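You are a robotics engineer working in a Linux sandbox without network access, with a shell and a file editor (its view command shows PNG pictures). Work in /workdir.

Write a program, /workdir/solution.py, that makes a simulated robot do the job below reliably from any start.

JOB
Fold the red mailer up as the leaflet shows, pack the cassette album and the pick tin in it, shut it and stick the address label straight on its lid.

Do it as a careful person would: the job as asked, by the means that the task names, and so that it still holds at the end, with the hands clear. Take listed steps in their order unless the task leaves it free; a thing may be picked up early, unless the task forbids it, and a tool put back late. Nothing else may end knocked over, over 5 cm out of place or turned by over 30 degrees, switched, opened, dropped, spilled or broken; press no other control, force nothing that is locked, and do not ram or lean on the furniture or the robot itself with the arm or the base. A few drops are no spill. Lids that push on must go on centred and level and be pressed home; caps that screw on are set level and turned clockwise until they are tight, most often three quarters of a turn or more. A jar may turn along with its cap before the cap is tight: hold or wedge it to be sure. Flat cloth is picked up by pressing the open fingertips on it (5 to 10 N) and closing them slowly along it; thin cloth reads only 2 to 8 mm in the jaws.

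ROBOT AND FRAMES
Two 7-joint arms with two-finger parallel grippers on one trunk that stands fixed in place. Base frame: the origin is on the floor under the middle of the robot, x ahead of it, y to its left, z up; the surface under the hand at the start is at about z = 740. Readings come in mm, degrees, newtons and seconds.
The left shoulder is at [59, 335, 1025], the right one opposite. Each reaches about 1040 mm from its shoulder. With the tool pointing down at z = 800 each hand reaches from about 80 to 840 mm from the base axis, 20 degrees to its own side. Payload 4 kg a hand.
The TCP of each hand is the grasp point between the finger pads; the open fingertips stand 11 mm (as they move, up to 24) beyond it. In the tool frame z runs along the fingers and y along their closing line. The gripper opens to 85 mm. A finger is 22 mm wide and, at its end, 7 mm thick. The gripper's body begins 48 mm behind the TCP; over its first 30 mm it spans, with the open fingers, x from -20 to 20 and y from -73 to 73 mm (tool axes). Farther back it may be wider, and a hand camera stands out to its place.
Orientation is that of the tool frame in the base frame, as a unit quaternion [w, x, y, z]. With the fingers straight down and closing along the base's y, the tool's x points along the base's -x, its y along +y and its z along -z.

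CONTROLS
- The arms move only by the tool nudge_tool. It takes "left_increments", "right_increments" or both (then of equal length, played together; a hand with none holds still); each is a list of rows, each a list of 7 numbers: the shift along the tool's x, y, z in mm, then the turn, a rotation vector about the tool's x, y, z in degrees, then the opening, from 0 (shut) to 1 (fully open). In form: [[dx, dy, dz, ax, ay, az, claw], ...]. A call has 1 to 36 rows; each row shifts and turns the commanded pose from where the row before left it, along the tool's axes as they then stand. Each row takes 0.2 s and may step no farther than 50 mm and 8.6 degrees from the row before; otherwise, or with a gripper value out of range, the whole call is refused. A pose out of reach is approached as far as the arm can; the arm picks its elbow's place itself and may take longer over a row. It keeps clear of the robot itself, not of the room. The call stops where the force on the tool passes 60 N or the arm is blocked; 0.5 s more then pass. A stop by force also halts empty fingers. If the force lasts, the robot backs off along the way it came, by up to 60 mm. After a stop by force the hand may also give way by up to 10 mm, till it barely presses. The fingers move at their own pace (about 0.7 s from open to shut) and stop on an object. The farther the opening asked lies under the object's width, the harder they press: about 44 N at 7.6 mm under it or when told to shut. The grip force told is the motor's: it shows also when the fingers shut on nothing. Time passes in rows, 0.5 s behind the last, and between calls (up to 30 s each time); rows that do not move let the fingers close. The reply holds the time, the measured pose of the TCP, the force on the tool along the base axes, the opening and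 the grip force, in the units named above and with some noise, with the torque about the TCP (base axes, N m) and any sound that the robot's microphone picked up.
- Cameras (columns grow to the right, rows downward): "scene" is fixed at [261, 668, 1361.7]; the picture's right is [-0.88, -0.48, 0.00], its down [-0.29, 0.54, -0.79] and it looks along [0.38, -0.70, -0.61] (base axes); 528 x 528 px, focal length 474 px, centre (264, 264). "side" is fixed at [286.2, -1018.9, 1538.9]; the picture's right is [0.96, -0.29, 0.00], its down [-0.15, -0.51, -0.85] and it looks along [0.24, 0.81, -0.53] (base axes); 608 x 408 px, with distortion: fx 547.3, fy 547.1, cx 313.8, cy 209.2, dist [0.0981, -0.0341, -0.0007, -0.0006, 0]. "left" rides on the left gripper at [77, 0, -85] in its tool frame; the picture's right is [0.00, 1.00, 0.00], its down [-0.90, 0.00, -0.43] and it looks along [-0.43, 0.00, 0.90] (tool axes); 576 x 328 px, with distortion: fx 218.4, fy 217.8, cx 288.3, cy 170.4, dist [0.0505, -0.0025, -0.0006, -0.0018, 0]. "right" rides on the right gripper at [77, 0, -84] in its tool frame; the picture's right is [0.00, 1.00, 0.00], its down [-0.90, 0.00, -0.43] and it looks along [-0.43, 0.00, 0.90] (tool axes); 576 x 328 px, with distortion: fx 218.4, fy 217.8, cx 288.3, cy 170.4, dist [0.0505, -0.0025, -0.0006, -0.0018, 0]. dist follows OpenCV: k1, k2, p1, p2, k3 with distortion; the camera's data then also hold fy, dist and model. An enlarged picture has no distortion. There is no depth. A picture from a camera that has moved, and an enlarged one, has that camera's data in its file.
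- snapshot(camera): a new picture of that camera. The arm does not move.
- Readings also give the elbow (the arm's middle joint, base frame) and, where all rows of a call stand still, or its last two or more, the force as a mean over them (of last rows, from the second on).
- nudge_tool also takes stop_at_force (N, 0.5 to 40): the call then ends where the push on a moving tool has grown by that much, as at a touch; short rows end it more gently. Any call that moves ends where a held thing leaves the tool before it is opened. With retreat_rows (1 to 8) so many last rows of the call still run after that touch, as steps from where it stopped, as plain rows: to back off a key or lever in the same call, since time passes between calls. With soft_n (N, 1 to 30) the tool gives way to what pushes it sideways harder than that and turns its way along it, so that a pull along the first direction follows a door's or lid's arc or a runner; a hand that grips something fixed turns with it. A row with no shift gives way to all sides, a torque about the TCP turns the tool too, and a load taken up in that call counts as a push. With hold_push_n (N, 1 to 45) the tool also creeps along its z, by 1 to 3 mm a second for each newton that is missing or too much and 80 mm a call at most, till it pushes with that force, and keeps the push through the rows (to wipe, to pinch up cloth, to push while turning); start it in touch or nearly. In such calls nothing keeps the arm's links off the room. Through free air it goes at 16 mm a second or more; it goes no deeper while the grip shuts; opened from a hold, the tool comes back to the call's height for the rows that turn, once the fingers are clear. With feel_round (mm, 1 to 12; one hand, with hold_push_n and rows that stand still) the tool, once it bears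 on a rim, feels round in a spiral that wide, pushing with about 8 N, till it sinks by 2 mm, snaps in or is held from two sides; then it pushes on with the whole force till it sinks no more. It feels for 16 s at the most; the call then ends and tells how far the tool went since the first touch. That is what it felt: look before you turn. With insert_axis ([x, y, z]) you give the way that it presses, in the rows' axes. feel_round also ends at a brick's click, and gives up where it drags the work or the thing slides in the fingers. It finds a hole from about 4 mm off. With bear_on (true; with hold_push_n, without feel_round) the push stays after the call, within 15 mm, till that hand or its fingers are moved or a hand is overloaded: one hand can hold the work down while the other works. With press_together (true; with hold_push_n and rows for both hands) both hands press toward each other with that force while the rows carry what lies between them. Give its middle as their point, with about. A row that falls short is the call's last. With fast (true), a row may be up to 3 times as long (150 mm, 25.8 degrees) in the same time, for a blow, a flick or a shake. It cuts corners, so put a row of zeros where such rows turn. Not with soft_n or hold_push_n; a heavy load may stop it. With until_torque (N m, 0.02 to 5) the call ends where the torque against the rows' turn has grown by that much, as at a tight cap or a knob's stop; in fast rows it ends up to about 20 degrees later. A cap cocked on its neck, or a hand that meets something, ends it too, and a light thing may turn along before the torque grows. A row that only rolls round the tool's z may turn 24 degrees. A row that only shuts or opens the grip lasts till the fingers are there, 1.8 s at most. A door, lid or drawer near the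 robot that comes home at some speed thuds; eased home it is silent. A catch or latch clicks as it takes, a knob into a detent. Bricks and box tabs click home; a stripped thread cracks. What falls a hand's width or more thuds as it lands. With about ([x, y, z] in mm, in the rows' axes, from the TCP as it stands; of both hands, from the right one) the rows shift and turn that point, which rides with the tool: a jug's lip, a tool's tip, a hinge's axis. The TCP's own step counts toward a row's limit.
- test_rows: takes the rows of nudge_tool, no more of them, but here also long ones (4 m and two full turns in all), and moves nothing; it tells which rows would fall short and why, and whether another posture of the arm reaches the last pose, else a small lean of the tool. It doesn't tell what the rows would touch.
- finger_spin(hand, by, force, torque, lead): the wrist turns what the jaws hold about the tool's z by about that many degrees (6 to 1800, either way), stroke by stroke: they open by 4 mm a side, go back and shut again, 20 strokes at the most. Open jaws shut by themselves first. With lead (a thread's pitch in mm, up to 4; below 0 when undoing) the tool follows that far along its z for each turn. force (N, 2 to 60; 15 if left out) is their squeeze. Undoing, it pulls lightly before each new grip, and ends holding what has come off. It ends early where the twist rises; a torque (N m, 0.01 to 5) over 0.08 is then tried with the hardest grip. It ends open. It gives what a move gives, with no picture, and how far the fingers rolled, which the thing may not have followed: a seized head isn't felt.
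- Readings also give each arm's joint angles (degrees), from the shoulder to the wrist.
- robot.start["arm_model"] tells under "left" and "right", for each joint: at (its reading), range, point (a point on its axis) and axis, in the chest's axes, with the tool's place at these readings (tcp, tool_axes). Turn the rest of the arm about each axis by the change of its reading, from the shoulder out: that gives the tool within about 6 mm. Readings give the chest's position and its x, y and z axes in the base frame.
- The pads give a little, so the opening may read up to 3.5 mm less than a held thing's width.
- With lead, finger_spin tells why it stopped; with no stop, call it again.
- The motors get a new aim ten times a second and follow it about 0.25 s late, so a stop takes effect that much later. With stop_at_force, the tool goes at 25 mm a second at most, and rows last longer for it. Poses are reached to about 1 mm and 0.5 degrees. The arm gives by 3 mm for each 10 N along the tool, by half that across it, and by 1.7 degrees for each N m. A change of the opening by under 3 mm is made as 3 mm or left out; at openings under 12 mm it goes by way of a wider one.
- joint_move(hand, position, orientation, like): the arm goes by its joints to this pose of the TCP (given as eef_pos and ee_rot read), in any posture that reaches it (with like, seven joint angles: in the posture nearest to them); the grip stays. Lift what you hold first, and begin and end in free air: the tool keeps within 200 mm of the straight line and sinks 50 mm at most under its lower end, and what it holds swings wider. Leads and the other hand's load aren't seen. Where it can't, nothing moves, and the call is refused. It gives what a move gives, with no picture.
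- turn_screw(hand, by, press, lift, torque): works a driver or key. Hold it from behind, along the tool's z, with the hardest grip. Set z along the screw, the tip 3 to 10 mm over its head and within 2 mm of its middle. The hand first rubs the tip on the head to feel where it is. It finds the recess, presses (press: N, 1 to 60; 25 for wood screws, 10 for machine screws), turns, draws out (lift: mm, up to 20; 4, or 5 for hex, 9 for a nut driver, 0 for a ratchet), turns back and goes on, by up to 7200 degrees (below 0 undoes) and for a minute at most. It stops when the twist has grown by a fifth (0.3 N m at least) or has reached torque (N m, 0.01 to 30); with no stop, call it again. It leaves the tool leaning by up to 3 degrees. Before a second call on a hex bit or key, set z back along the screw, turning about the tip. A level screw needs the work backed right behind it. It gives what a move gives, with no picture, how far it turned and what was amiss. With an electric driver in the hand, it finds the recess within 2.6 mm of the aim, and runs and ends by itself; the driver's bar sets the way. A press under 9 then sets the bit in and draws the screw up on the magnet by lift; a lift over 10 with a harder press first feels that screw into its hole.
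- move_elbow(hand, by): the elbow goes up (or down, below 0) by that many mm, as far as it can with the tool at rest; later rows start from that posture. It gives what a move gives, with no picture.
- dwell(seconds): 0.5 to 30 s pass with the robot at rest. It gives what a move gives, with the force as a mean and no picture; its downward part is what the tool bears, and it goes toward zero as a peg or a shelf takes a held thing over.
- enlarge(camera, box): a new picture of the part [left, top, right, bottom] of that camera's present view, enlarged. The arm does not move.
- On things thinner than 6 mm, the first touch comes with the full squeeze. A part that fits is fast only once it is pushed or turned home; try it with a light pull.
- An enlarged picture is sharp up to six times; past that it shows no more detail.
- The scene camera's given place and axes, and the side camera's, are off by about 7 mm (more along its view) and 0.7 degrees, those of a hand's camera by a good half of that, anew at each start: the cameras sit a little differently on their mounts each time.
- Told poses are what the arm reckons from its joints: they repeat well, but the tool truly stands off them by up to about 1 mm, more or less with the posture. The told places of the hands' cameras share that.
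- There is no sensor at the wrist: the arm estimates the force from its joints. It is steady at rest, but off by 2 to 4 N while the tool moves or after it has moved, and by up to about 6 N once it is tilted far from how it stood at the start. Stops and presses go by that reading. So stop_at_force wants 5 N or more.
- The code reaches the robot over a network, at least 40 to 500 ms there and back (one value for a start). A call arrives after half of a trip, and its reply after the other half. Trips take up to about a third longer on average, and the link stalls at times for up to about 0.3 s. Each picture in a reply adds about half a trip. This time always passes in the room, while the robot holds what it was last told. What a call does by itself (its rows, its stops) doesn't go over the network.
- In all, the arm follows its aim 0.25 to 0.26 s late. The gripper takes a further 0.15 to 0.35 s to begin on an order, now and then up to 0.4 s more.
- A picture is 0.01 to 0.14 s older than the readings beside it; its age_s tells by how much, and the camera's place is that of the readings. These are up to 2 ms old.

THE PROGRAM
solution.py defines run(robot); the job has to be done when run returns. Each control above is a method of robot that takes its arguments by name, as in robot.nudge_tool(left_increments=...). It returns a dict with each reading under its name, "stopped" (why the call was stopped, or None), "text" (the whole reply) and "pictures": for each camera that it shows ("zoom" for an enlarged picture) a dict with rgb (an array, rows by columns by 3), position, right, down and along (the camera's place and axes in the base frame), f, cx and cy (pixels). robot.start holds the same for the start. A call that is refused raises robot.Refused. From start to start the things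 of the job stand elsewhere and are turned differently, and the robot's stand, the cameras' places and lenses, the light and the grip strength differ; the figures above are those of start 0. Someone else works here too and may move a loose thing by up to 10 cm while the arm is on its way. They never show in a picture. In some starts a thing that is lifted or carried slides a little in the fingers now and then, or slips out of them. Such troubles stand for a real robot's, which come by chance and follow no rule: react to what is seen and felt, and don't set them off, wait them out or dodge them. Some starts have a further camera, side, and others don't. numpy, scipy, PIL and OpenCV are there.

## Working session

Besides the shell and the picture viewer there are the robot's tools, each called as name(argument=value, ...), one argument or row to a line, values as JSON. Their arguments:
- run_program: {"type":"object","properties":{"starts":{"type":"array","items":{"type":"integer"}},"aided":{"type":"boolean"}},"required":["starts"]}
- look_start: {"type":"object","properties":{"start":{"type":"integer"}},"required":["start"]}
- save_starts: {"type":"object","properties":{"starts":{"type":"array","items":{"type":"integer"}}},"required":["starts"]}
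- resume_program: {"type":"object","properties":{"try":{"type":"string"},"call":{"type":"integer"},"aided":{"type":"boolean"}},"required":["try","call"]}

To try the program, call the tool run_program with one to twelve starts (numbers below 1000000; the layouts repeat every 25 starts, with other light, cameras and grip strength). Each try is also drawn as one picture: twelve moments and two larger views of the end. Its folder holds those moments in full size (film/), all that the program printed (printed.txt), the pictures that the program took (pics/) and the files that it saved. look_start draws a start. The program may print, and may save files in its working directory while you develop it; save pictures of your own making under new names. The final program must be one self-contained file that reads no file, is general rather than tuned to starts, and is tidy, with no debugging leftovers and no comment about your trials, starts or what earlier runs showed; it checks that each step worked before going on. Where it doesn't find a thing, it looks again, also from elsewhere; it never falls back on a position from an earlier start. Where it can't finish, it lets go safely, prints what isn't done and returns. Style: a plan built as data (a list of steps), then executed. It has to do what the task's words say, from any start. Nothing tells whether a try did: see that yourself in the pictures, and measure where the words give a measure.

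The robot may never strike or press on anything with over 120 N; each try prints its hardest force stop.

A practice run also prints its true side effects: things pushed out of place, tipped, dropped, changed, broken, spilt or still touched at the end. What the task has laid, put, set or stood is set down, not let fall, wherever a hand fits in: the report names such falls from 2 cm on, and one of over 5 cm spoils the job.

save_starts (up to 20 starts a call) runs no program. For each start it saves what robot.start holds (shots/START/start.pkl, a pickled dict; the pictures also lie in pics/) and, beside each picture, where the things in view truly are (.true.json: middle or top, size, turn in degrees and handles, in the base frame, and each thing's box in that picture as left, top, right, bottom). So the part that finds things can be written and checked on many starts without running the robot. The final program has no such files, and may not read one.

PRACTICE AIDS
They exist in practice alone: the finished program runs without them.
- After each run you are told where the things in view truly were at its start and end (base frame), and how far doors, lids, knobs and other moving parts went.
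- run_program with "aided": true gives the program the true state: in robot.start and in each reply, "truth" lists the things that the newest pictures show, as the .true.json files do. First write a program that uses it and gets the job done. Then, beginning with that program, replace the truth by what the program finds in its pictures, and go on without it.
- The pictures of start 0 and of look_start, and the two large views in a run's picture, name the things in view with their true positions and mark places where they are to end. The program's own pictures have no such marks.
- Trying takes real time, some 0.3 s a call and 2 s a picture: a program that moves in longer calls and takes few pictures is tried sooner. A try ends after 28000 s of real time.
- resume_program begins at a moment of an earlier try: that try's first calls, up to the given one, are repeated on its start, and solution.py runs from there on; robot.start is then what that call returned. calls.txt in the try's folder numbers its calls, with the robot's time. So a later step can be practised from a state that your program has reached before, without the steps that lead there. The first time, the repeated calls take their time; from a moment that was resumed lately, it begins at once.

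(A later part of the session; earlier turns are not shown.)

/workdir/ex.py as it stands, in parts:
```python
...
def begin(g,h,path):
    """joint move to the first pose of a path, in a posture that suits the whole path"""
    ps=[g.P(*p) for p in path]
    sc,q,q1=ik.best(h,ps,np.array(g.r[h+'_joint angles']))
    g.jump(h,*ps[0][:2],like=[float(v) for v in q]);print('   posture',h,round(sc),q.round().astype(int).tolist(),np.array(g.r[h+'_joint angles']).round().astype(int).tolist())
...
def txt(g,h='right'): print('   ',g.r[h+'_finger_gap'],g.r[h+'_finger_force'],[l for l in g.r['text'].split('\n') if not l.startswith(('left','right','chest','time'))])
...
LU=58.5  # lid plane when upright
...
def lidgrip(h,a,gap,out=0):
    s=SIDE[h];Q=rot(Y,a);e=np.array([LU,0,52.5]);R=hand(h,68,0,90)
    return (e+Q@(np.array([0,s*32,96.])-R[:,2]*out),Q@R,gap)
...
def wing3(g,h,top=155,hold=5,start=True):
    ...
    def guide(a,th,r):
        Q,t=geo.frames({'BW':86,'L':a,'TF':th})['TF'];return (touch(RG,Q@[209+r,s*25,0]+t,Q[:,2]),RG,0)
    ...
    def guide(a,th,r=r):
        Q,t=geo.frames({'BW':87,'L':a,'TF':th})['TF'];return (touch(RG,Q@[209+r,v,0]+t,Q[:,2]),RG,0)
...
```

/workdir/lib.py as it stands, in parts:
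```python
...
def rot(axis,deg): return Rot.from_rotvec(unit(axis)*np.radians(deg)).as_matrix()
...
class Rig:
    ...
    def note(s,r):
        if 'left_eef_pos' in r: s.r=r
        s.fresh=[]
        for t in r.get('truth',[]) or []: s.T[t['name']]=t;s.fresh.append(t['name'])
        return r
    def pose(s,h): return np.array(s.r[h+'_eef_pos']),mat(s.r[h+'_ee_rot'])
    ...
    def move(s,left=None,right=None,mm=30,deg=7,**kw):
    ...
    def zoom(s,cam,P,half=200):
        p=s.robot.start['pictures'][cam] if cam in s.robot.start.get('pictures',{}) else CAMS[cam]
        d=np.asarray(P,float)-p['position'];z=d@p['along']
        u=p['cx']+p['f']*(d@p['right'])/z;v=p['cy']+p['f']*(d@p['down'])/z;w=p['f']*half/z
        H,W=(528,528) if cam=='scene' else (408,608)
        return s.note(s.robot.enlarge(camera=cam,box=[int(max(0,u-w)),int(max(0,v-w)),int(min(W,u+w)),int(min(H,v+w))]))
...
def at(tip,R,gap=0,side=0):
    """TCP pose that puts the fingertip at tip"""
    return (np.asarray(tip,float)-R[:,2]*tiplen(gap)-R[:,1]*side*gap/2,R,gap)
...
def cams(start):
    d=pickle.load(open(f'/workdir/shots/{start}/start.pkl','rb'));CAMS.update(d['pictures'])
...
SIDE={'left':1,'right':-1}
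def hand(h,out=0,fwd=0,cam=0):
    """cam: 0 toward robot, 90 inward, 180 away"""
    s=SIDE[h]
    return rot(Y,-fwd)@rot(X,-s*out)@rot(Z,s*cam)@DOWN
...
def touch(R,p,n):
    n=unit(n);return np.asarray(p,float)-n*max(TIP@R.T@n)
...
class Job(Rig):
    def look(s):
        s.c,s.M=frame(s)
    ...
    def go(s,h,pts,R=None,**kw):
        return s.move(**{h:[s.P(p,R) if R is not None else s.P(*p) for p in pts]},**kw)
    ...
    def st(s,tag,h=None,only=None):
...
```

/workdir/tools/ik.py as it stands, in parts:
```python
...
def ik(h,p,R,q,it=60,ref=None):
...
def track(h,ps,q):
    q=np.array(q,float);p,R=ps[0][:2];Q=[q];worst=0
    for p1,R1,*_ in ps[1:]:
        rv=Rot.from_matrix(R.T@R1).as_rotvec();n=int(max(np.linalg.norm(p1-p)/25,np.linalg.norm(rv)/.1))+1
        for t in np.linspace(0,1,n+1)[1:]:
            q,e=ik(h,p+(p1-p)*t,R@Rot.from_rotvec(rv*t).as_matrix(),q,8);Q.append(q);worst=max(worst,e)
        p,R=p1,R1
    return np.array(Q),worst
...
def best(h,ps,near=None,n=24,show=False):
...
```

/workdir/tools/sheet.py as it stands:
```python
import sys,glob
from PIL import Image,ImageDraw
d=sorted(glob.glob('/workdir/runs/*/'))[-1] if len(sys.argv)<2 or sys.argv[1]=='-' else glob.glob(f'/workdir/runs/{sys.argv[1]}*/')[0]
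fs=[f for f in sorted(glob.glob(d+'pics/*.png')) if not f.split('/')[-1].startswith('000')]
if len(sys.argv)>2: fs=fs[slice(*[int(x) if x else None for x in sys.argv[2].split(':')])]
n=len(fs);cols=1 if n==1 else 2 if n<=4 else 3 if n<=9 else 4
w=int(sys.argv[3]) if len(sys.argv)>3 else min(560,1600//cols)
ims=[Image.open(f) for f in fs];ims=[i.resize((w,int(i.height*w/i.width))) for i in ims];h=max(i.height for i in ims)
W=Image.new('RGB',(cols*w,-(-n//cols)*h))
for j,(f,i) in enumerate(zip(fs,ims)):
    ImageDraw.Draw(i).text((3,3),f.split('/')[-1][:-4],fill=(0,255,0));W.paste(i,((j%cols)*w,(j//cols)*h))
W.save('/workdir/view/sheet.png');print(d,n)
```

resume_program(
  try="047_start22",
  call=196,
  aided=true,
)

```text
start 22: the program ran to its end; ended at 726 s after 28 calls; force stops 0; side effects: order picks was dropped, not set down; pick tin was let fall 7 cm into its place; picture: runs/054_start22/film.png
truly, at the start (base frame, mm): red mailer middle [633.0, 1.0, 741.0], turned -85.0 degrees; cassette album middle [741.0, 218.0, 774.0], turned -69.0 degrees; red mailer inside top [637.0, 2.0, 743.0], turned -85.0 degrees; pick tin middle [746.0, 333.0, 750.0], turned -102.0 degrees; address label middle [728.0, -198.0, 816.0], turned -106.0 degrees; red mailer left inner wall middle [619.0, 172.0, 741.0], turned to 0.0 degrees (shut 90.0, open 0.0); red mailer left front ear middle [546.0, 103.0, 741.0], turned to -0.0 degrees (shut 90.0, open 0.0); red mailer left wall top middle [621.0, 144.0, 741.0], turned to 0.0 degrees (shut 90.0, open 0.0); red mailer left outer wall middle [624.0, 115.0, 741.0], turned to -0.0 degrees (shut 90.0, open 0.0); red mailer left back ear middle [702.0, 116.0, 741.0], turned to 0.0 degrees (shut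 90.0, open 0.0); red mailer right front ear middle [565.0, -113.0, 741.0], turned to -0.0 degrees (shut 90.0, open 0.0); red mailer front wall middle [555.0, -5.0, 741.0], turned to 0.0 degrees (shut 90.0, open 0.0); red mailer right wall top middle [646.0, -141.0, 741.0], turned to 0.0 degrees (shut 90.0, open 0.0); red mailer right outer wall middle [643.0, -112.0, 741.0], turned to -0.0 degrees (shut 90.0, open 0.0); red mailer right inner wall middle [648.0, -169.0, 741.0], turned to 0.0 degrees (shut 90.0, open 0.0); red mailer left lid wing middle [783.0, 110.0, 741.0], turned to 0.0 degrees (shut 90.0, open 0.0)
truly, at the end (base frame, mm): red mailer middle [549.0, -17.0, 741.0], turned -100.0 degrees; cassette album middle [545.0, -20.0, 751.0], turned -96.0 degrees; red mailer inside top [553.0, -18.0, 743.0], turned -100.0 degrees; pick tin middle [696.0, 308.0, 750.0], turned -97.0 degrees; address label middle [728.0, -198.0, 816.0], turned -106.0 degrees; red mailer right lid wing middle [583.0, -102.0, 848.0], turned to 86.5 degrees (shut 90.0, open 0.0); red mailer tuck flap middle [602.0, -26.0, 908.0], turned to 63.3 degrees (shut 90.0, open 0.0); red mailer lid middle [613.0, -28.0, 844.0], turned to -1.9 degrees (shut 90.0, open 0.0); red mailer left lid wing middle [608.0, 47.0, 848.0], turned to 103.4 degrees (shut 90.0, open 0.0); red mailer right wall top middle [535.0, -101.0, 792.0], turned to 91.0 degrees (shut 90.0, open 0.0); red mailer left wall top middle [563.0, 67.0, 792.0], turned to 92.9 degrees (shut 90.0, open 0.0); red mailer right back ear middle [567.0, -107.0, 768.0], turned to 89.4 degrees (shut 90.0, open 0.0); red mailer right outer wall middle [534.0, -104.0, 767.0], turned to 89.4 degrees (shut 90.0, open 0.0); red mailer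 right inner wall middle [536.0, -97.0, 767.0], turned to 88.2 degrees (shut 90.0, open 0.0); red mailer left front ear middle [531.0, 72.0, 768.0], turned to 89.4 degrees (shut 90.0, open 0.0); red mailer left outer wall middle [564.0, 70.0, 767.0], turned to 89.4 degrees (shut 90.0, open 0.0)
truly, parts that move: red mailer left inner wall turns from 90 (shut) to 0 (open) degrees: 0 at the start, 0 to 86.3 on the way, 86.3 at the end; red mailer left front ear turns from 90 (shut) to 0 (open) degrees: -0 at the start, -0 to 89.5 on the way, 89.4 at the end; red mailer left wall top turns from 90 (shut) to 0 (open) degrees: 0 at the start, 0 to 92.9 on the way, 92.9 at the end; red mailer left outer wall turns from 90 (shut) to 0 (open) degrees: -0 at the start, -0 to 89.8 on the way, 89.4 at the end; red mailer left back ear turns from 90 (shut) to 0 (open) degrees: 0 at the start, 0 to 90 on the way, 89.4 at the end; red mailer right front ear turns from 90 (shut) to 0 (open) degrees: -0 at the start, -0 to 89.4 on the way, 89.4 at the end; red mailer front wall turns from 90 (shut) to 0 (open) degrees: 0 at the start, 0 to 85 on the way, 84.8 at the end; red mailer right wall top turns from 90 (shut) to 0 (open) degrees: 0 at the start, 0 to 91 on the way, 91 at the end
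616 start box[567, -6, 741] 1 0 | L=4 LBE=89 LIW=86 LLW=172 LOW=89 LWT=93 RBE=89 RLW=89 ROW=89 RWT=91 TF=1 | l[ 58.9  54.1 100. ] F[1.4 3.7 2.5] e0 r[  23.1 -120.   115.3] F[-0.6 -2.4  2.4] e0  
   posture right 24 [-29, 63, -86, 76, 49, 79, 135] [-29, 62, -84, 76, 47, 77, 136]
629 flap box[564, -7, 742] -1 0 | BW=85 L=5 LBE=89 LFE=89 LIW=86 LLW=172 LOW=89 LWT=93 RLW=89 RWT=91 TF=108 | r[ 20.8  -0.1 150.6] F[0.9 0.4 7.8] e6  
634 lidoff box[565, -10, 741] 1 0 | BW=85 L=5 LBE=89 LFE=89 LIW=86 LLW=104 LOW=89 LWT=93 RLW=89 RWT=91 TF=111 |  
   posture left 28 [50, 50, 73, 90, 118, -84, -60] [50, 48, 70, 90, 120, -82, -61]
646 ridge box[565, -10, 741] 1 0 | BW=85 FW=85 L=5 LBE=90 LFE=89 LIW=86 LLW=104 LOW=90 LWT=93 RLW=89 TF=112 | l[-15.3  91.4  52.3] F[-3.6  2.3 18. ] e10  
650 40 box[565, -10, 741] 1 0 | FW=85 L=2 LBE=90 LFE=90 LIW=86 LLW=103 LOW=90 LWT=93 RLW=89 RWT=91 TF=66 | r[-33.3  -1.  105.1] F[ 1.4 -0.7  0.5] e1  
652 64 box[565, -10, 741] 1 0 | FW=85 LBE=90 LFE=90 LIW=86 LLW=103 LOW=90 LWT=93 RFE=89 RIW=88 ROW=89 RWT=91 | r[-47.2  -0.4  66.7] F[ 0.7 -1.3  2.4] e1  
655 75 box[565, -10, 741] 1 0 | FW=85 LBE=90 LFE=90 LIW=86 LLW=103 LOW=90 LWT=93 RFE=89 RIW=88 ROW=89 RWT=91 | r[-47.8   0.1  51.2] F[ 2.5 -0.9  7.6] e4  
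660 free box[549, -17, 742] -10 0 | FW=85 L=2 LBE=89 LFE=89 LIW=86 LLW=103 LOW=89 LWT=93 RFE=89 RWT=91 TF=66 | r[-79.9  -0.3 110.9] F[ 1.1 -1.5 -0.2] e1  
667 home box[549, -17, 741] -10 0 | BW=85 FW=85 L=3 LBE=89 LFE=89 LIW=86 LLW=103 LOW=89 LWT=93 RWT=91 TF=107 | r[-27.2  -0.   55.7] F[ 0.1 -0.4  7.3] e5  
700 off box[549, -17, 742] -10 0 | FW=85 L=-2 LBE=89 LFE=89 LIW=86 LLW=103 LOW=89 LWT=93 RLW=86 RWT=91 TF=63 | r[   0.4 -100.3  152.8] F[ 0.3  1.6 -0.9] e3  
725 end box[549, -17, 741] -10 0 | L=-2 LFE=89 LLW=103 LOW=89 LWT=93 RBE=89 RIW=88 RLW=86 ROW=89 RWT=91 TF=63 |
```

```bash
cd /workdir; tail -32 runs/054_start22/calls.txt | cut -c1-150
```

```text
193 614.4 s nudge_tool
194 614.7 s snapshot
195 620.6 s dwell
196 615.9 s nudge_tool
197 616.2 s snapshot
198 621.5 s joint_move
199 624.5 s nudge_tool
200 628.9 s nudge_tool
201 629.2 s snapshot
202 634.0 s nudge_tool
203 634.3 s snapshot
204 640.5 s joint_move
205 643.9 s nudge_tool
206 646.1 s nudge_tool
207 646.5 s snapshot
208 649.5 s nudge_tool
209 649.8 s snapshot
210 652.0 s nudge_tool
211 652.3 s snapshot
212 654.6 s nudge_tool
213 655.0 s snapshot
214 660.3 s nudge_tool
215 660.6 s snapshot
216 662.9 s nudge_tool
217 667.3 s nudge_tool
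218 667.6 s snapshot
219 693.6 s dwell
220 699.8 s nudge_tool
221 700.1 s snapshot
222 704.3 s nudge_tool
223 725.1 s dwell
224 725.5 s snapshot
```

```bash
cd /workdir; cat > solution.py <<'EOF'
import sys;sys.path[:0]=['/workdir','/workdir/tools']
from ex import *
def run(robot):
    g=Job(robot);cams(22);g.note(robot.snapshot(camera='right'));g.look();g.st('start',['left','right'])
    h='right'
    for a in (5,8,12,16,20,24,28,34):
        g.go(h,[guide(h,a,118,32)],mm=8);g.note(robot.snapshot(camera=h));g.st(str(a),h)
        if a in(5,12): g.zoom('side',g.c+[30,0,140],70)
EOF
```

```text
(no output)
```

resume_program(
  try="054_start22",
  call=207,
  aided=true,
)

```text
start 22: the program ran to its end; ended at 661 s after 19 calls; force stops 0; side effects: order box left roll is still touched; order picks was dropped, not set down; pick tin was let fall 7 cm into its place; picture: runs/055_start22/film.png
truly, at the start (base frame, mm): red mailer middle [633.0, 1.0, 741.0], turned -85.0 degrees; cassette album middle [741.0, 218.0, 774.0], turned -69.0 degrees; red mailer inside top [637.0, 2.0, 743.0], turned -85.0 degrees; pick tin middle [746.0, 333.0, 750.0], turned -102.0 degrees; address label middle [728.0, -198.0, 816.0], turned -106.0 degrees; red mailer left inner wall middle [619.0, 172.0, 741.0], turned to 0.0 degrees (shut 90.0, open 0.0); red mailer left front ear middle [546.0, 103.0, 741.0], turned to -0.0 degrees (shut 90.0, open 0.0); red mailer left wall top middle [621.0, 144.0, 741.0], turned to 0.0 degrees (shut 90.0, open 0.0); red mailer left outer wall middle [624.0, 115.0, 741.0], turned to -0.0 degrees (shut 90.0, open 0.0); red mailer left back ear middle [702.0, 116.0, 741.0], turned to 0.0 degrees (shut 90.0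, open 0.0); red mailer right front ear middle [565.0, -113.0, 741.0], turned to -0.0 degrees (shut 90.0, open 0.0); red mailer front wall middle [555.0, -5.0, 741.0], turned to 0.0 degrees (shut 90.0, open 0.0); red mailer right wall top middle [646.0, -141.0, 741.0], turned to 0.0 degrees (shut 90.0, open 0.0); red mailer right outer wall middle [643.0, -112.0, 741.0], turned to -0.0 degrees (shut 90.0, open 0.0); red mailer right inner wall middle [648.0, -169.0, 741.0], turned to 0.0 degrees (shut 90.0, open 0.0); red mailer left lid wing middle [783.0, 110.0, 741.0], turned to 0.0 degrees (shut 90.0, open 0.0)
truly, at the end (base frame, mm): red mailer middle [565.0, -10.0, 741.0], turned -89.0 degrees; cassette album middle [561.0, -14.0, 751.0], turned -86.0 degrees; red mailer inside top [569.0, -10.0, 743.0], turned -89.0 degrees; pick tin middle [696.0, 308.0, 750.0], turned -97.0 degrees; address label middle [728.0, -198.0, 816.0], turned -106.0 degrees; red mailer left wall top middle [564.0, 75.0, 792.0], turned to 92.9 degrees (shut 90.0, open 0.0); red mailer left outer wall middle [564.0, 79.0, 767.0], turned to 89.8 degrees (shut 90.0, open 0.0); red mailer left front ear middle [531.0, 75.0, 768.0], turned to 89.5 degrees (shut 90.0, open 0.0); red mailer left inner wall middle [564.0, 72.0, 767.0], turned to 86.3 degrees (shut 90.0, open 0.0); red mailer left back ear middle [597.0, 76.0, 768.0], turned to 89.6 degrees (shut 90.0, open 0.0); red mailer left lid wing middle [608.0, 64.0, 847.0], turned to 103.4 degrees (shut 90.0, open 0.0); red mailer tuck flap middle [609.0, -9.0, 906.0], turned to 67.5 degrees (shut 90.0, open 0.0); red mailer lid middle [626.0, -9.0, 845.0], turned to 2.4 degrees (shut 90.0, open 0.0); red mailer right lid wing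 middle [609.0, -86.0, 847.0], turned to 89.0 degrees (shut 90.0, open 0.0); red mailer front wall middle [509.0, -10.0, 767.0], turned to 85.0 degrees (shut 90.0, open 0.0); red mailer right wall top middle [566.0, -95.0, 792.0], turned to 91.0 degrees (shut 90.0, open 0.0)
truly, parts that move: red mailer left inner wall turns from 90 (shut) to 0 (open) degrees: 0 at the start, 0 to 86.3 on the way, 86.3 at the end; red mailer left front ear turns from 90 (shut) to 0 (open) degrees: -0 at the start, -0 to 89.5 on the way, 89.5 at the end; red mailer left wall top turns from 90 (shut) to 0 (open) degrees: 0 at the start, 0 to 92.9 on the way, 92.9 at the end; red mailer left outer wall turns from 90 (shut) to 0 (open) degrees: -0 at the start, -0 to 89.8 on the way, 89.8 at the end; red mailer left back ear turns from 90 (shut) to 0 (open) degrees: 0 at the start, 0 to 89.6 on the way, 89.6 at the end; red mailer right front ear turns from 90 (shut) to 0 (open) degrees: -0 at the start, -0 to -0 on the way, -0 at the end; red mailer front wall turns from 90 (shut) to 0 (open) degrees: 0 at the start, 0 to 85 on the way, 85 at the end; red mailer right wall top turns from 90 (shut) to 0 (open) degrees: 0 at the start, 0 to 91 on the way, 91 at the end
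646 start box[565, -10, 741] 1 0 | BW=85 FW=85 L=5 LBE=90 LFE=89 LIW=86 LLW=104 LOW=90 LWT=93 RLW=89 TF=112 | l[-15.3  91.6  52.3] F[-3.5  2.2 17.6] e0 r[ 21.2   3.2 148.1] F[-0.3 -1.5  4.7] e0  
648 5 box[565, -10, 741] 1 0 | BW=85 FW=85 L=11 LBE=90 LFE=89 LIW=86 LLW=104 LOW=90 LWT=93 RLW=89 TF=113 | r[ 12.    2.7 144.5] F[0.4 1.9 4.9] e3  
650 8 box[565, -10, 741] 1 0 | BW=85 FW=85 L=14 LBE=90 LFE=90 LIW=86 LLW=104 LOW=90 LWT=93 RLW=89 TF=113 | r[  7.4   2.6 142. ] F[0.5 1.3 5.7] e3  
652 12 box[565, -10, 741] 1 0 | BW=85 FW=85 L=18 LBE=90 LFE=90 LIW=86 LLW=104 LOW=90 LWT=93 RLW=89 TF=113 | r[  1.1   2.1 138.9] F[-0.3  0.2  4.9] e2  
654 16 box[565, -10, 741] 1 0 | BW=85 FW=85 L=21 LBE=90 LFE=90 LIW=86 LLW=104 LOW=90 LWT=93 RLW=89 TF=113 | r[ -4.7   1.6 134.7] F[1.4 0.1 3.9] e2  
655 20 box[565, -10, 741] 1 0 | FW=85 L=24 LBE=90 LFE=90 LIW=86 LLW=103 LOW=90 LWT=93 RLW=89 RWT=91 TF=113 | r[-10.1   0.8 130.7] F[-0.4  1.8  3.7] e1  
657 24 box[565, -10, 741] 1 0 | FW=85 L=25 LBE=90 LFE=90 LIW=86 LLW=103 LOW=90 LWT=93 RLW=89 RWT=91 TF=114 | r[-14.8   0.3 125. ] F[-0.6 -1.1  4.2] e1  
658 28 box[565, -10, 741] 1 0 | FW=85 L=26 LBE=90 LFE=90 LIW=86 LLW=103 LOW=90 LWT=93 RLW=89 RWT=91 TF=114 | r[-20.2   0.6 119.9] F[-1.3  0.   2.7] e2  
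660 34 box[565, -10, 741] 1 0 | FW=85 L=2 LBE=90 LFE=90 LIW=86 LLW=103 LOW=90 LWT=93 RLW=89 RWT=91 TF=68 | r[-26.9  -0.3 110.9] F[ 2.  -0.2  1.3] e3
```

```bash
cd /workdir; sed -n 172,200p runs/047_start22/calls.txt; cat runs/047_start22/solution.py; cut -c1-220 runs/047_start22/printed.txt; for r in 044 045 046; do echo == $r; cat runs/${r}_start22/solution.py | tail -n +3;  done
```

```text
172 528.9 s nudge_tool
173 530.5 s nudge_tool
174 533.7 s nudge_tool
175 541.7 s nudge_tool
176 542.9 s nudge_tool
177 544.9 s nudge_tool
178 546.5 s nudge_tool
179 550.8 s nudge_tool
180 555.3 s nudge_tool
181 555.6 s snapshot
182 560.8 s joint_move
183 564.6 s nudge_tool
184 569.9 s nudge_tool
185 585.1 s joint_move
186 592.8 s nudge_tool
187 593.1 s snapshot
188 594.5 s dwell
189 596.5 s nudge_tool
190 600.4 s nudge_tool
191 602.6 s nudge_tool
192 606.6 s nudge_tool
193 614.4 s nudge_tool
194 614.7 s snapshot
195 620.6 s dwell
196 622.7 s nudge_tool
197 628.7 s nudge_tool
198 633.5 s nudge_tool
199 633.8 s snapshot
200 649.8 s dwell
import sys;sys.path[:0]=['/workdir','/workdir/tools']
from ex import *
def run(robot):
    g=Job(robot);cams(22);g.note(robot.snapshot(camera='scene'));g.look()
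    pack(g,'cassette album',69,3)
    g.note(robot.snapshot(camera='scene'))
    pack(g,'pick tin',53,20)
    g.go('left',[([-20,250,200],hand('left',0,0,90),40)]);g.note(robot.snapshot(camera='scene'));g.look()
    lidhold(g,'right');wing3(g,'left',130,.5);wingflat(g,'left')
    g.go('right',[lidgrip('right',0,a) for a in(10,20,30)]+[lidgrip('right',0,30,120)],mm=15)
    wing3(g,'right',start=False)
    flap(g,'right',190,15)
    lidoff(g,'left');g.go('left',[([0,200,200],hand('left',50,0,90))]);g.note(robot.snapshot(camera='left'));g.look();g.st('x')
    cassette album [713.0, 175.0, 748.0] -100.0 90 [109.0, 17.0, 69.0]
   posture left 27 [12, 59, -4, 38, 3, 84, -95]
    68.9 25.4 []
    cassette album [564.0, 1.0, 825.0] -90.0 90 [109.0, 17.0, 69.0]
513 over box[565, 0, 741] 0 0 | BW=84 FW=85 L=-31 LFE=89 LIW=86 LOW=89 LWT=93 RFE=89 RIW=88 ROW=89 RWT=91 | l[-0.8  0.2 79. ] F[-0.1  2.4  1. ] e1  
    cassette album [565.0, 0.0, 755.0] -90.0 91 [109.0, 17.0, 69.0]
517 in box[566, -1, 743] 0 1 | BW=84 FW=85 LFE=89 LIW=86 LOW=89 LWT=93 RBE=89 RFE=89 RIW=88 ROW=89 RWT=91 | l[ 0.6 -0.5  9.9] F[-0.4  0.9  8.5] e4  
    cassette album [566.0, 0.0, 751.0] -91.0 90 [109.0, 17.0, 69.0]
522 out box[568, 0, 741] 0 0 | BW=84 FW=85 L=-31 LFE=89 LIW=86 LLW=5 LWT=93 RFE=89 RIW=88 RWT=91 | l[-10.6  -0.2 137.2] F[-0.2  1.2  1.4] e1  
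    pick tin [746.0, 333.0, 750.0] -102.0 0 [83.0, 53.0, 20.0]
   posture left 27 [2, 62, 10, 30, -9, 88, -75]
    52.7 24.6 []
    pick tin [565.0, 0.0, 826.0] -89.0 0 [83.0, 53.0, 20.0]
543 over box[568, 0, 741] 0 0 | BW=84 FW=85 L=-31 LFE=89 LIW=86 LOW=89 LWT=93 RFE=89 RIW=88 ROW=89 RWT=91 | l[ 0.   0.2 79.8] F[0.1 0.1 2.4] e0  
    pick tin [564.0, -1.0, 770.0] -89.0 0 [83.0, 53.0, 20.0]
546 in box[568, 0, 741] 0 0 | BW=84 FW=85 LFE=89 LIW=86 LOW=89 LWT=93 RBE=89 RFE=89 RIW=88 ROW=89 RWT=91 | l[-0.3 -0.4 23.8] F[-0.7  1.9  2.6] e1  
    pick tin [565.0, -1.0, 770.0] -89.0 0 [83.0, 53.0, 20.0]
551 out box[568, 0, 741] 0 0 | BW=84 FW=85 L=-31 LIW=86 LLW=5 LWT=93 RFE=89 RIW=88 RWT=91 | l[-10.1   0.  154.3] F[-1.   1.3  0. ] e0  
   posture right 16 [-17, 89, -73, 20, 3, 99, 63] [-17, 89, -72, 19, 2, 99, 64]
570 lidhold box[564, -7, 741] 0 0 | BW=84 L=4 LLW=5 LWT=93 RBE=89 RFE=89 RIW=88 ROW=89 RWT=91 TF=2 | r[ 58.4 -32.1 149.7] F[-1.7 -1.7  3.4] e1  
    3.1 14.1 []
   posture left 25 [-20, 51, -6, 93, 104, -67, -40] [-20, 51, -5, 93, 104, -67, -40]
593 wing box[566, -8, 741] 0 0 | BW=85 L=4 LBE=89 LFE=89 LIW=86 LLW=111 LOW=89 LWT=93 RWT=91 TF=1 | l[ 29.6  64.2 105. ] F[-0.2  4.6  1.3] e1  
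596 off box[566, -7, 741] 0 0 | L=4 LBE=89 LFE=89 LIW=86 LLW=60 LOW=89 LWT=93 RBE=89 RWT=91 TF=1 | l[ 24.  125.8 114.8] F[ 2.  -0.4  1. ] e1  
600 in box[566, -7, 741] 0 0 | BW=85 L=4 LBE=89 LFE=89 LIW=86 LLW=127 LOW=89 LWT=93 RWT=91 TF=1 | l[ 45.3  52.6 100. ] F[2.6 3.1 1.5] e2  
603 flat box[567, -6, 741] 0 0 | BW=85 L=5 LBE=89 LFE=89 LIW=86 LLW=172 LOW=89 LWT=93 RWT=91 TF=1 | l[ 56.5  48.5 100.1] F[1.3 0.6 0.6] e1  
    6.3 24.7 []
614 wing box[567, -6, 742] 1 0 | L=4 LBE=89 LIW=86 LLW=172 LWT=93 RBE=89 RIW=88 RLW=152 ROW=89 RWT=91 TF=1 | r[ 36.1 -54.6 105. ] F[-2.9 -4.   2.9] e1  
623 off box[567, -8, 742] 1 0 | L=4 LBE=89 LIW=86 LLW=172 LOW=89 LWT=93 RBE=89 RLW=89 ROW=89 RWT=91 TF=1 | r[  24.4 -125.5  114.3] F[-0.2 -1.7  2.1] e1  
634 flap box[579, -12, 742] 8 0 | BW=85 L=5 LBE=89 LIW=86 LLW=172 LOW=89 LWT=93 RBE=89 RLW=89 RWT=91 TF=155 | r[ 47.   -7.6 129.1] F[-9.  -2.2 11.7] e9  
653 off box[575, -14, 741] 7 0 | BW=85 FW=85 L=6 LBE=89 LFE=89 LIW=86 LLW=172 LOW=89 LWT=93 RLW=89 TF=94 | r[  -0.8 -150.3  219.8] F[ 1.4 -2.2  2.3] e1  
660 x box[562, 76, 741] 26 0 | BW=85 L=-7 LBE=89 LFE=89 LIW=86 LLW=104 LOW=89 LWT=93 RLW=89 RWT=91 TF=81 |  
== 044
def run(robot):
    g=Job(robot);cams(22);g.note(robot.snapshot(camera='left'));g.look()
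    for n in('red mailer lid','red mailer tuck flap'): print(g.T.get(n))
    h='right';R=hand(h,25,0)
    def lid(a,r=80):
        Q,t=geo.frames({'BW':85,'L':a})['L'];return (touch(R,Q@[105+r,0,0]+t,Q[:,2]),R,0)
    g.go(h,[([110,-140,190],R,0),([110,0,170],R),lid(-25)])
    def S(t): g.note(robot.snapshot(camera='left'));g.st(t,h)
    g.go(h,[lid(a) for a in range(-15,56,10)],mm=10);S('55')
    for a in(65,72,80,88,95,99):
        g.go(h,[lid(a)],mm=4);g.st(str(a),h);S('')
    g.note(robot.dwell(seconds=10))
    g.go(h,[lid(80)],mm=4);S('80')
    g.go(h,[lid(50)],mm=4);S('50')
    g.go(h,[([0,-100,200],R,0)]);S('off')
== 045
def run(robot):
    g=Job(robot);cams(22);g.note(robot.snapshot(camera='left'));g.look()
    ridge(g,'left')
    h='right';R=hand(h,25,0)
    def lid(a,r=80):
        Q,t=geo.frames({'BW':85,'L':a})['L'];return (touch(R,Q@[105+r,0,0]+t,Q[:,2]),R,0)
    g.go(h,[([110,-140,190],R,0),([110,0,170],R),lid(-25)])
    def S(t): g.note(robot.snapshot(camera='left'));g.st(t,h)
    g.go(h,[lid(a) for a in range(-15,56,10)],mm=10);S('55')
    for a in(65,72,80,88,95,99):
        g.go(h,[lid(a)],mm=4);g.st(str(a),h)
    g.note(robot.dwell(seconds=10))
    g.go(h,[lid(80)],mm=4);S('80')
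    g.go(h,[lid(50)],mm=4);S('50')
    g.go(h,[([0,-100,200],R,0)]);S('off')
== 046
def run(robot):
    g=Job(robot);cams(22);g.note(robot.snapshot(camera='left'));g.look()
    g.c=np.array([568,-17,740.]);g.M=rot(Z,-1)
    flap2(g,'right')
    lidoff(g,'left');g.go('left',[([0,200,200],hand('left',50,0,90))]);g.note(robot.snapshot(camera='left'));g.look();g.st('x')
    ridge(g,'left')
    h='right';R=hand(h,25,0)
    def lid(a,r=80):
        Q,t=geo.frames({'BW':90,'L':a})['L'];return (touch(R,Q@[105+r,0,0]+t,Q[:,2]),R,0)
    g.go(h,[([110,-140,190],R,0),([110,0,170],R),lid(-30)])
    def S(t): g.note(robot.snapshot(camera='left'));g.st(t,h)
    g.go(h,[lid(a) for a in range(-15,56,10)],mm=10);S('55')
    for a in(65,75,88,95,99):
        g.go(h,[lid(a)],mm=4);g.st(str(a),h)
    g.note(robot.dwell(seconds=10))
    g.go(h,[lid(80)],mm=4);S('80')
    g.go(h,[lid(50)],mm=4);S('50')
    g.go(h,[([0,-100,200],R,0)]);S('off')
```

```bash
cd /workdir; cat >> ex.py <<'EOF'
HINGE=np.array([LU,0,52.5])
def onlid(a,p,R):
    Q=rot(Y,-a);return HINGE+Q@np.asarray(p,float),Q@R
def pinch(h,a,sv,gap,du=-1.5,r=66):
    s=SIDE[h];return (*onlid(a,[du,s*sv,r+(sv-52)*.27],hand(h,75,0,90)),gap)
def wingflat(g,h):
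    P=lambda sv,gap:pinch(h,0,sv,gap,5-gap/2)
    g.go(h,[P(110,34)]*3+[P(80,34),P(54,34)],mm=8);g.st('in',h)
    g.go(h,[P(52,a) for a in(28,22,16,8)]+[pinch(h,0,52,0)]*3,mm=5);g.st('flat',h);txt(g,h)
def guide(h,a,th,r,v=0):
    RG=hand(h,20,np.interp(a,[0,65],[0,28]))
    Q=rot(Y,-a-th);n=Q@-X;p=onlid(a,[0,v,104],np.eye(3))[0]+Q@[1.5,0,r]
    e=np.interp(90+a+th,[150,190],[-1,1])*11*-RG[:,0]
    return (touch(RG,p-(e-n*(e@n)),n),RG,0)
def flap5(g,h,top=118,r=28):
    s=SIDE[h]
    path=[([20,s*170,190],hand(h,20),0),([110,s*120,220],hand(h,20),0)]+[guide(h,0,a,r) for a in np.linspace(-30,top,16)]
    begin(g,h,path+[guide(h,72,top,r)])
    g.go(h,path[:3]);g.go(h,path[3:],mm=8);g.note(g.robot.snapshot(camera=h));g.st('flap',h)
def shut5(g,top=118,r=28):
    H=['left','right']
    def S(t): g.note(g.robot.snapshot(camera='right'));g.st(t,H)
    def both(A,**k): g.move(left=[g.P(*pinch('left',a,52,0)) for a in A],right=[g.P(*guide('right',a,top,r)) for a in A],**k)
    both(range(4,41,4),mm=8);S('40')
    both(range(44,61,4),mm=8);S('60');g.q('left')
    both((64,68,72),mm=4);S('72');g.zoom('side',g.c+[0,0,50],110)
    p,RG,_=guide('right',72,top,r)
    g.go('right',[(p+[-10,0,4],RG),(p+[-22,0,10],RG),([-80,-30,110],RG)],mm=4);S('free')
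    R=hand('right',15,0,90);p=np.array([-15,-92,52.5])
    g.go('right',[(p+[-20,-30,70],R,0),(p+[0,0,15],R,0)]);g.go('right',[(p-[0,0,10],R,0)],mm=4);S('pin')
    g.go('left',[pinch('left',72,52,12,-3)]*3);S('loose')
    g.go('left',[pinch('left',72,a,12,-3) for a in(66,80,100)],mm=5);S('out')
    R=hand('left',20)
    def lid(a,r=85): return (touch(R,onlid(a,[1.5,10,r],R)[0],rot(Y,-a)@-X),R,0)
    g.go('left',[pinch('left',72,130,0),([-25,120,150],R,0),([-25,10,140],R,0),lid(60)]);g.go('left',[lid(a) for a in(70,80,88,92)],mm=3);S('home')
    g.note(g.robot.dwell(seconds=25))
    g.go('left',[lid(70),([0,100,150],R,0)],mm=6);S('off')
    p,Rl=g.pose('right');g.move(right=[(p+[0,0,12],Rl),(p+[0,-50,100],Rl)],mm=8);g.note(g.robot.dwell(seconds=20));S('end')
EOF
cat > solution.py <<'EOF'
import sys;sys.path[:0]=['/workdir','/workdir/tools']
from ex import *
def run(robot):
    g=Job(robot);cams(22);g.note(robot.snapshot(camera='left'));g.c=np.array([568,0,740.]);g.M=np.eye(3);g.st('start',['left','right'])
    g.g['right']=0;g.g['left']=0
    wingflat(g,'left')
    g.go('right',[lidgrip('right',0,a) for a in(10,20,30)]+[lidgrip('right',0,30,120)],mm=15)
    wing3(g,'right',start=False)
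    g.c[1]=g.T['red mailer']['centre'][1]
    flap5(g,'right')
    shut5(g)
EOF
python - <<'EOF'
import sys;sys.path[:0]=['/workdir','/workdir/tools']
from ex import *
c=np.array([568,0,740.])
ps=[at(c+p,R,g) for p,R,g in [pinch('left',a,52,0) for a in range(0,73,8)]+[pinch('left',72,130,0),([-25,120,150],hand('left',20),0)]]
q,e=ik.ik('left',*ps[0][:2],[-20, 51, -5, 93, 104, -67, -40]);print(q,e)
Q,e=ik.track('left',ps,q);print(Q[::3].round(),e)
ik.best('left',ps,show=True)
EOF
```

```text
[-10.2  66.2 -10.5  78.4 109.7 -73.8 -38.3] 2.742834594205027e-05
[[-10.  66. -10.  78. 110. -74. -38.]
 [-12.  65. -13.  86. 107. -69. -21.]
 [-15.  64. -15.  92. 104. -66.  -2.]
 [-17.  66. -18.  97. 100. -64.  16.]
 [-19.  68. -20. 101.  96. -63.  35.]
 [-20.  72. -21. 103.  94. -63.  53.]
 [-22.  76. -22. 103.  93. -64.  69.]
 [-27.  74. -18. 104. 100. -68.  68.]
 [-26.  64. -15. 106. 104. -64.  62.]
 [-18.  51. -11. 105. 111. -58.  50.]
 [ -7.  41.  -5. 102. 123. -54.  35.]
 [  7.  35.   3.  96. 139. -54.  17.]] 4.096510420157967e-05
  27 [ -8.  66.  -6.  79. 107. -76. -37.] [ 20.  33.  13.  91. 148. -58.   9.]
  27 [ -8.  66.  -7.  79. 107. -76. -37.] [ 19.  33.  13.  91. 148. -58.   9.]
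  2 [ 10.  68.  28.  79.  85. -99. -35.] [ 49.  49.  69.  92. 115. -83.  32.]
  -4 [  14.   70.   35.   80.   79. -105.  -36.] [ 50.  51.  73.  92. 113. -86.  33.]
```

resume_program(
  try="047_start22",
  call=189,
  aided=true,
)

```text
start 22: the program ran to its end; ended at 730 s after 37 calls; force stops 0; side effects: none; picture: runs/056_start22/film.png
truly, at the start (base frame, mm): red mailer middle [633.0, 1.0, 741.0], turned -85.0 degrees; cassette album middle [741.0, 218.0, 774.0], turned -69.0 degrees; red mailer inside top [637.0, 2.0, 743.0], turned -85.0 degrees; pick tin middle [746.0, 333.0, 750.0], turned -102.0 degrees; address label middle [728.0, -198.0, 816.0], turned -106.0 degrees; red mailer left inner wall middle [619.0, 172.0, 741.0], turned to 0.0 degrees (shut 90.0, open 0.0); red mailer left front ear middle [546.0, 103.0, 741.0], turned to -0.0 degrees (shut 90.0, open 0.0); red mailer left wall top middle [621.0, 144.0, 741.0], turned to 0.0 degrees (shut 90.0, open 0.0); red mailer left outer wall middle [624.0, 115.0, 741.0], turned to -0.0 degrees (shut 90.0, open 0.0); red mailer left back ear middle [702.0, 116.0, 741.0], turned to 0.0 degrees (shut 90.0, open 0.0); red mailer right front ear middle [565.0, -113.0, 741.0], turned to -0.0 degrees (shut 90.0, open 0.0); red mailer front wall middle [555.0, -5.0, 741.0], turned to 0.0 degrees (shut 90.0, open 0.0); red mailer right wall top middle [646.0, -141.0, 741.0], turned to 0.0 degrees (shut 90.0, open 0.0); red mailer right outer wall middle [643.0, -112.0, 741.0], turned to -0.0 degrees (shut 90.0, open 0.0); red mailer right inner wall middle [648.0, -169.0, 741.0], turned to 0.0 degrees (shut 90.0, open 0.0); red mailer left lid wing middle [783.0,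 110.0, 741.0], turned to 0.0 degrees (shut 90.0, open 0.0)
truly, at the end (base frame, mm): red mailer middle [597.0, -17.0, 741.0], turned -101.0 degrees; cassette album middle [586.0, -14.0, 751.0], turned -103.0 degrees; red mailer inside top [601.0, -18.0, 743.0], turned -101.0 degrees; pick tin middle [587.0, -15.0, 770.0], turned -102.0 degrees; address label middle [728.0, -198.0, 816.0], turned -106.0 degrees; red mailer left lid wing middle [616.0, 53.0, 811.0], turned to 103.3 degrees (shut 90.0, open 0.0); red mailer tuck flap middle [552.0, -9.0, 859.0], turned to 29.8 degrees (shut 90.0, open 0.0); red mailer right lid wing middle [587.0, -94.0, 811.0], turned to 89.3 degrees (shut 90.0, open 0.0); red mailer left wall top middle [613.0, 67.0, 792.0], turned to 92.9 degrees (shut 90.0, open 0.0); red mailer right wall top middle [581.0, -101.0, 792.0], turned to 91.0 degrees (shut 90.0, open 0.0); red mailer left front ear middle [581.0, 73.0, 768.0], turned to 89.4 degrees (shut 90.0, open 0.0); red mailer left outer wall middle [613.0, 70.0, 767.0], turned to 89.4 degrees (shut 90.0, open 0.0); red mailer lid middle [614.0, -20.0, 824.0], turned to 57.5 degrees (shut 90.0, open 0.0); red mailer left inner wall middle [612.0, 63.0, 767.0], turned to 86.3 degrees (shut 90.0, open 0.0); red mailer right outer wall middle [580.0, -104.0, 767.0], turned to 89.4 degrees (shut 90.0, open 0.0); red mailer right front ear middle [549.0, -95.0, 768.0], turned to 89.4 degrees (shut 90.0, open 0.0)
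truly, parts that move: red mailer left inner wall turns from 90 (shut) to 0 (open) degrees: 0 at the start, 0 to 86.3 on the way, 86.3 at the end; red mailer left front ear turns from 90 (shut) to 0 (open) degrees: -0 at the start, -0 to 89.4 on the way, 89.4 at the end; red mailer left wall top turns from 90 (shut) to 0 (open) degrees: 0 at the start, 0 to 93 on the way, 92.9 at the end; red mailer left outer wall turns from 90 (shut) to 0 (open) degrees: -0 at the start, -0 to 89.4 on the way, 89.4 at the end; red mailer left back ear turns from 90 (shut) to 0 (open) degrees: 0 at the start, 0 to 89.4 on the way, 89.4 at the end; red mailer right front ear turns from 90 (shut) to 0 (open) degrees: -0 at the start, -0 to 90.1 on the way, 89.4 at the end; red mailer front wall turns from 90 (shut) to 0 (open) degrees: 0 at the start, 0 to 85 on the way, 84.9 at the end; red mailer right wall top turns from 90 (shut) to 0 (open) degrees: 0 at the start, 0 to 91 on the way, 91 at the end
 | L=4 LBE=89 LLW=172 LWT=93 RBE=89 RFE=89 RIW=88 RLW=152 ROW=89 RWT=91 TF=1 | r[ 36.  -53.7 103.8] F[-2.5 -4.   2.4] e2  
623 off box[567, -7, 741] 1 0 | L=4 LBE=89 LIW=86 LLW=172 LWT=93 RBE=89 RIW=88 RLW=89 ROW=89 RWT=91 TF=1 | r[  24.9 -124.4  114.2] F[-0.8 -1.3  2.3] e1  
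   posture right 25 [-30, 62, -86, 77, 49, 78, 134] [-29, 61, -84, 77, 47, 77, 135]
635 flap box[564, -7, 742] -1 0 | BW=85 L=5 LBE=89 LFE=89 LIW=86 LLW=172 LOW=89 LWT=93 RLW=89 RWT=91 TF=106 | r[ 23.    0.3 152.3] F[ 0.5 -0.7  7.6] e6  
638 40 box[571, -13, 741] 1 0 | BW=85 FW=85 L=45 LFE=89 LIW=86 LLW=172 LOW=89 LWT=93 RLW=89 RWT=91 TF=108 | l[ 16.8  52.3 102.9] F[5.4 2.1 3.4] e2 r[-32.4  -0.3 105.1] F[ 0.3 -1.   2.9] e1  
641 60 box[574, -13, 741] 3 0 | FW=85 L=64 LFE=89 LIW=86 LLW=172 LOW=89 LWT=93 RFE=89 RLW=89 RWT=91 TF=104 | l[ 3.2 52.  85.1] F[6.1 1.7 2.5] e3 r[-45.5  -0.2  72.4] F[-1.6 -4.   2.6] e1  
   q left [-20, 72, -22, 103, 93, -62, 54]
643 72 box[575, -13, 741] 3 0 | BW=86 FW=85 L=75 LIW=86 LLW=172 LOW=89 LWT=93 RFE=89 RLW=89 RWT=91 TF=104 | l[-2.1 51.7 72.7] F[6.6 2.1 5.2] e3 r[-47.9  -0.3  52.7] F[-2.8 -3.6  5.4] e1  
649 free box[573, -13, 741] 3 0 | BW=86 FW=85 L=76 LBE=89 LFE=89 LIW=86 LLW=172 LOW=89 LWT=93 RFE=89 TF=91 | l[-3.9 51.3 72.5] F[3.8 1.1 5.2] e1 r[-78.8 -30.7 110.6] F[ 0.8 -0.6  0.2] e1  
656 pin box[574, -12, 741] 3 0 | LBE=89 LFE=89 LIW=86 LLW=172 LOW=89 LWT=93 RFE=90 RIW=88 RLW=102 ROW=90 RWT=91 | l[-3.7 51.7 72.4] F[4.6 1.9 3.8] e1 r[-14.  -91.7  53.5] F[-3.2 -1.9 19.8] e11  
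658 loose box[574, -12, 741] 3 0 | LBE=89 LFE=89 LIW=86 LLW=156 LOW=89 LWT=93 RFE=90 RIW=88 RLW=100 ROW=90 RWT=91 | l[-4.2 50.9 72.5] F[3.6 1.8 6.3] e3 r[-14.  -91.8  53.5] F[-3.1 -1.9 19.9] e11  
662 out box[573, -11, 741] 4 0 | LFE=89 LIW=86 LLW=103 LOW=89 LWT=93 RBE=90 RFE=90 RIW=88 RLW=89 ROW=90 RWT=91 | l[-17.1  99.5  74.7] F[1.2 0.2 1.4] e1 r[-13.7 -90.4  53.4] F[-2.2  0.  18.8] e11  
672 home box[597, -17, 741] -11 0 | FW=85 L=92 LFE=89 LWT=93 RBE=89 RFE=89 RIW=88 RLW=102 ROW=89 RWT=91 TF=24 | l[-24.3  10.1  61. ] F[-2.9  5.2 14.4] e7 r[-12.3 -93.2  52.3] F[-0.3 -3.3 16.5] e10  
704 off box[597, -17, 741] -11 0 | BW=85 FW=85 L=92 LWT=93 RBE=90 RFE=90 RIW=88 RLW=89 ROW=90 RWT=91 TF=18 | l[  1.   99.1 151. ] F[-1.   0.5  1.3] e2 r[-12.3 -92.6  52.7] F[-1.2 -3.5 16.7] e11  
729 end box[597, -17, 741] -11 0 | L=58 LFE=89 LIW=86 LLW=103 LOW=89 LWT=93 RFE=89 RLW=89 ROW=89 RWT=91 TF=30 | l[  1.1  98.9 150.5] F[-1.1  0.5  1.2] e2 r[ -11.8 -142.8  152.7] F[-0.9  0.4 -0.7] e1
```

```bash
cd /workdir; ls runs/056_start22/pics; python tools/sheet.py - 3:12 520; sed -n 188,230p runs/056_start22/calls.txt | tr '\n' ';'
```

```text
238_left.json
238_left.png
243_right.json
243_right.png
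250_right.json
250_right.png
252_right.json
252_right.png
254_right.json
254_right.png
256_right.json
256_right.png
257_zoom.json
257_zoom.png
259_right.json
259_right.png
263_right.json
263_right.png
265_right.json
265_right.png
267_right.json
267_right.png
270_right.json
270_right.png
274_right.json
274_right.png
277_right.json
277_right.png
/workdir/runs/056_start22/ 9
188 594.5 s dwell;189 596.5 s nudge_tool;190 596.9 s snapshot;191 600.8 s nudge_tool;192 603.0 s nudge_tool;193 606.6 s nudge_tool;194 614.4 s nudge_tool;195 614.7 s snapshot;196 620.7 s dwell;197 622.9 s nudge_tool;198 627.8 s joint_move;199 630.7 s nudge_tool;200 635.0 s nudge_tool;201 635.3 s snapshot;202 638.4 s nudge_tool;203 638.7 s snapshot;204 640.7 s nudge_tool;205 641.0 s snapshot;206 643.2 s nudge_tool;207 643.5 s snapshot;208 643.9 s enlarge;209 649.3 s nudge_tool;210 649.6 s snapshot;211 654.2 s nudge_tool;212 656.4 s nudge_tool;213 656.7 s snapshot;214 658.3 s nudge_tool;215 658.6 s snapshot;216 661.9 s nudge_tool;217 662.2 s snapshot;218 667.0 s nudge_tool;219 671.6 s nudge_tool;220 671.9 s snapshot;221 697.9 s dwell;222 703.7 s nudge_tool;223 704.0 s snapshot;224 708.2 s nudge_tool;225 729.0 s dwell;226 729.3 s snapshot;
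```

View /workdir/view/sheet.png

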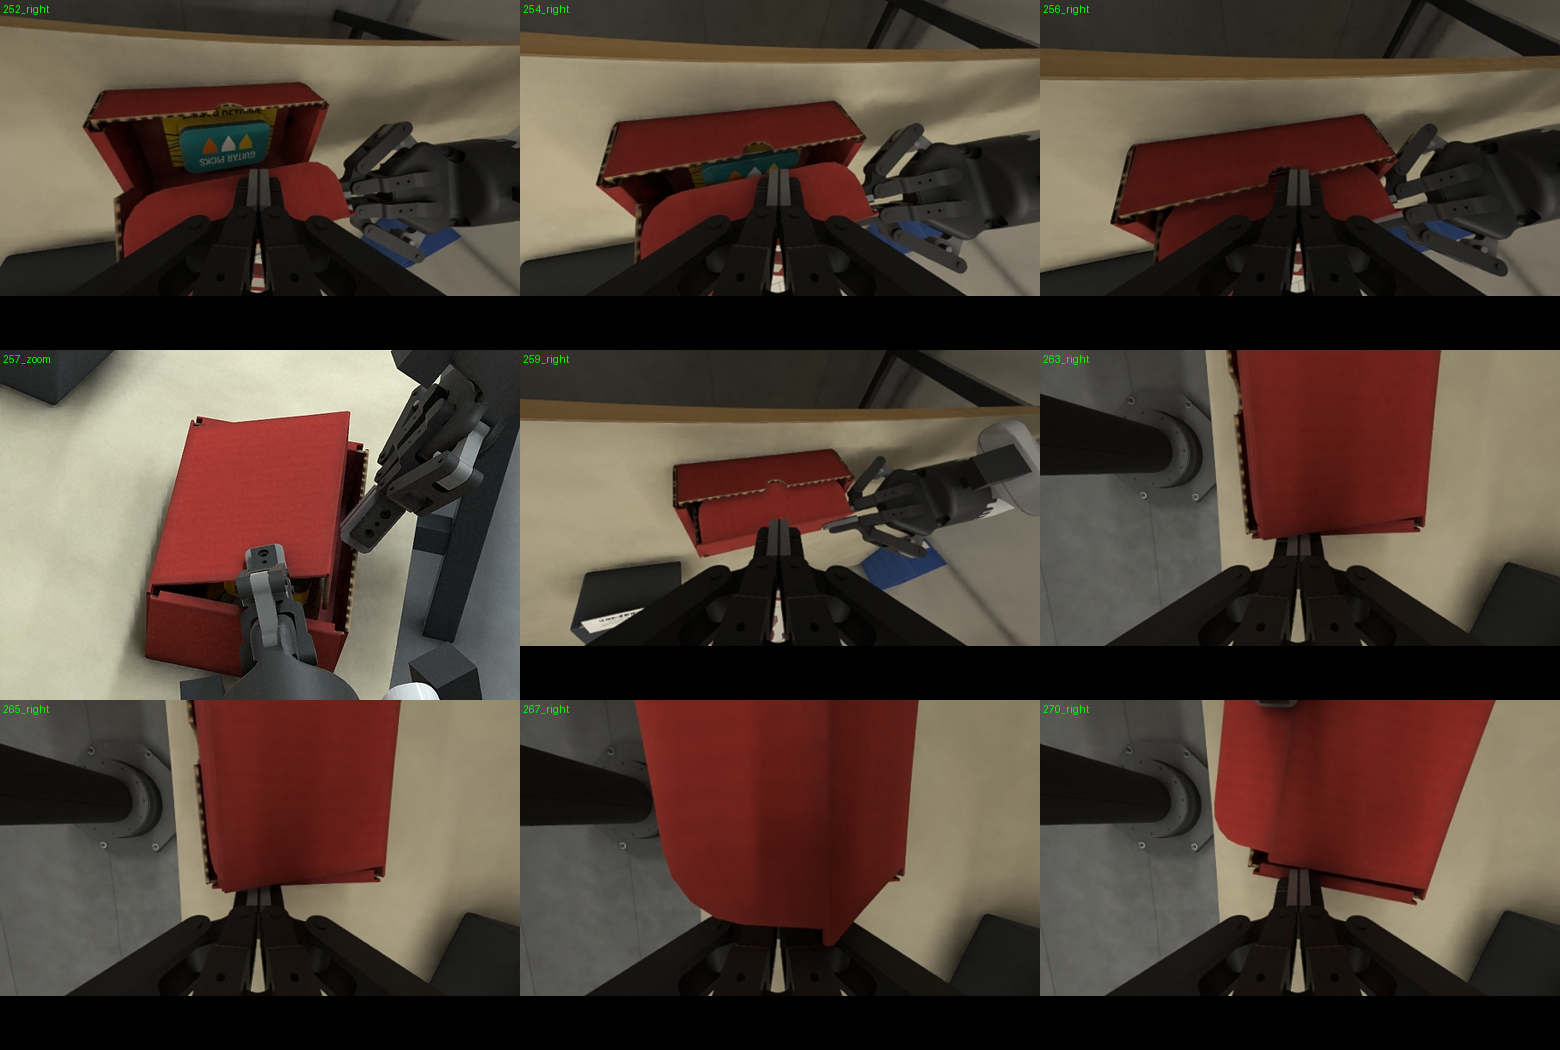

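```bash
cd /workdir; cat >> ex.py <<'EOF'
def shut6(g):
    H=['left','right']
    def S(t,c='right'): g.note(g.robot.snapshot(camera=c));g.st(t,H)
    R=hand('right',20)
    def lid(a,r=85): return (touch(R,onlid(a,[1.5,-10,r],R)[0],rot(Y,-a)@-X),R,0)
    g.go('right',[([-40,-10,125],R,0),lid(60)]);g.go('right',[lid(73)],mm=4);S('on')
    g.go('left',[pinch('left',72,52,12,-3)]*3);S('loose')
    g.go('left',[pinch('left',72,a,12,-3) for a in(66,80,100)],mm=5);S('out')
    g.go('right',[lid(a) for a in(80,88,91)],mm=3);S('home')
    g.go('left',[pinch('left',60,200,0)]);S('away','left')
    g.note(g.robot.dwell(seconds=25))
    g.go('right',[lid(80)],mm=2);S('80','left')
    g.go('right',[lid(60),([0,-100,150],R,0)],mm=6);S('off','left')
    g.note(g.robot.dwell(seconds=30));S('end','left')
EOF
cat > solution.py <<'EOF'
import sys;sys.path[:0]=['/workdir','/workdir/tools']
from ex import *
def run(robot):
    g=Job(robot);cams(22);g.note(robot.snapshot(camera='left'));g.c=np.array([568,-7,740.]);g.M=np.eye(3);g.st('start',['left','right'])
    g.g['right']=0;g.g['left']=0
    shut6(g)
EOF
```

```text
(no output)
```

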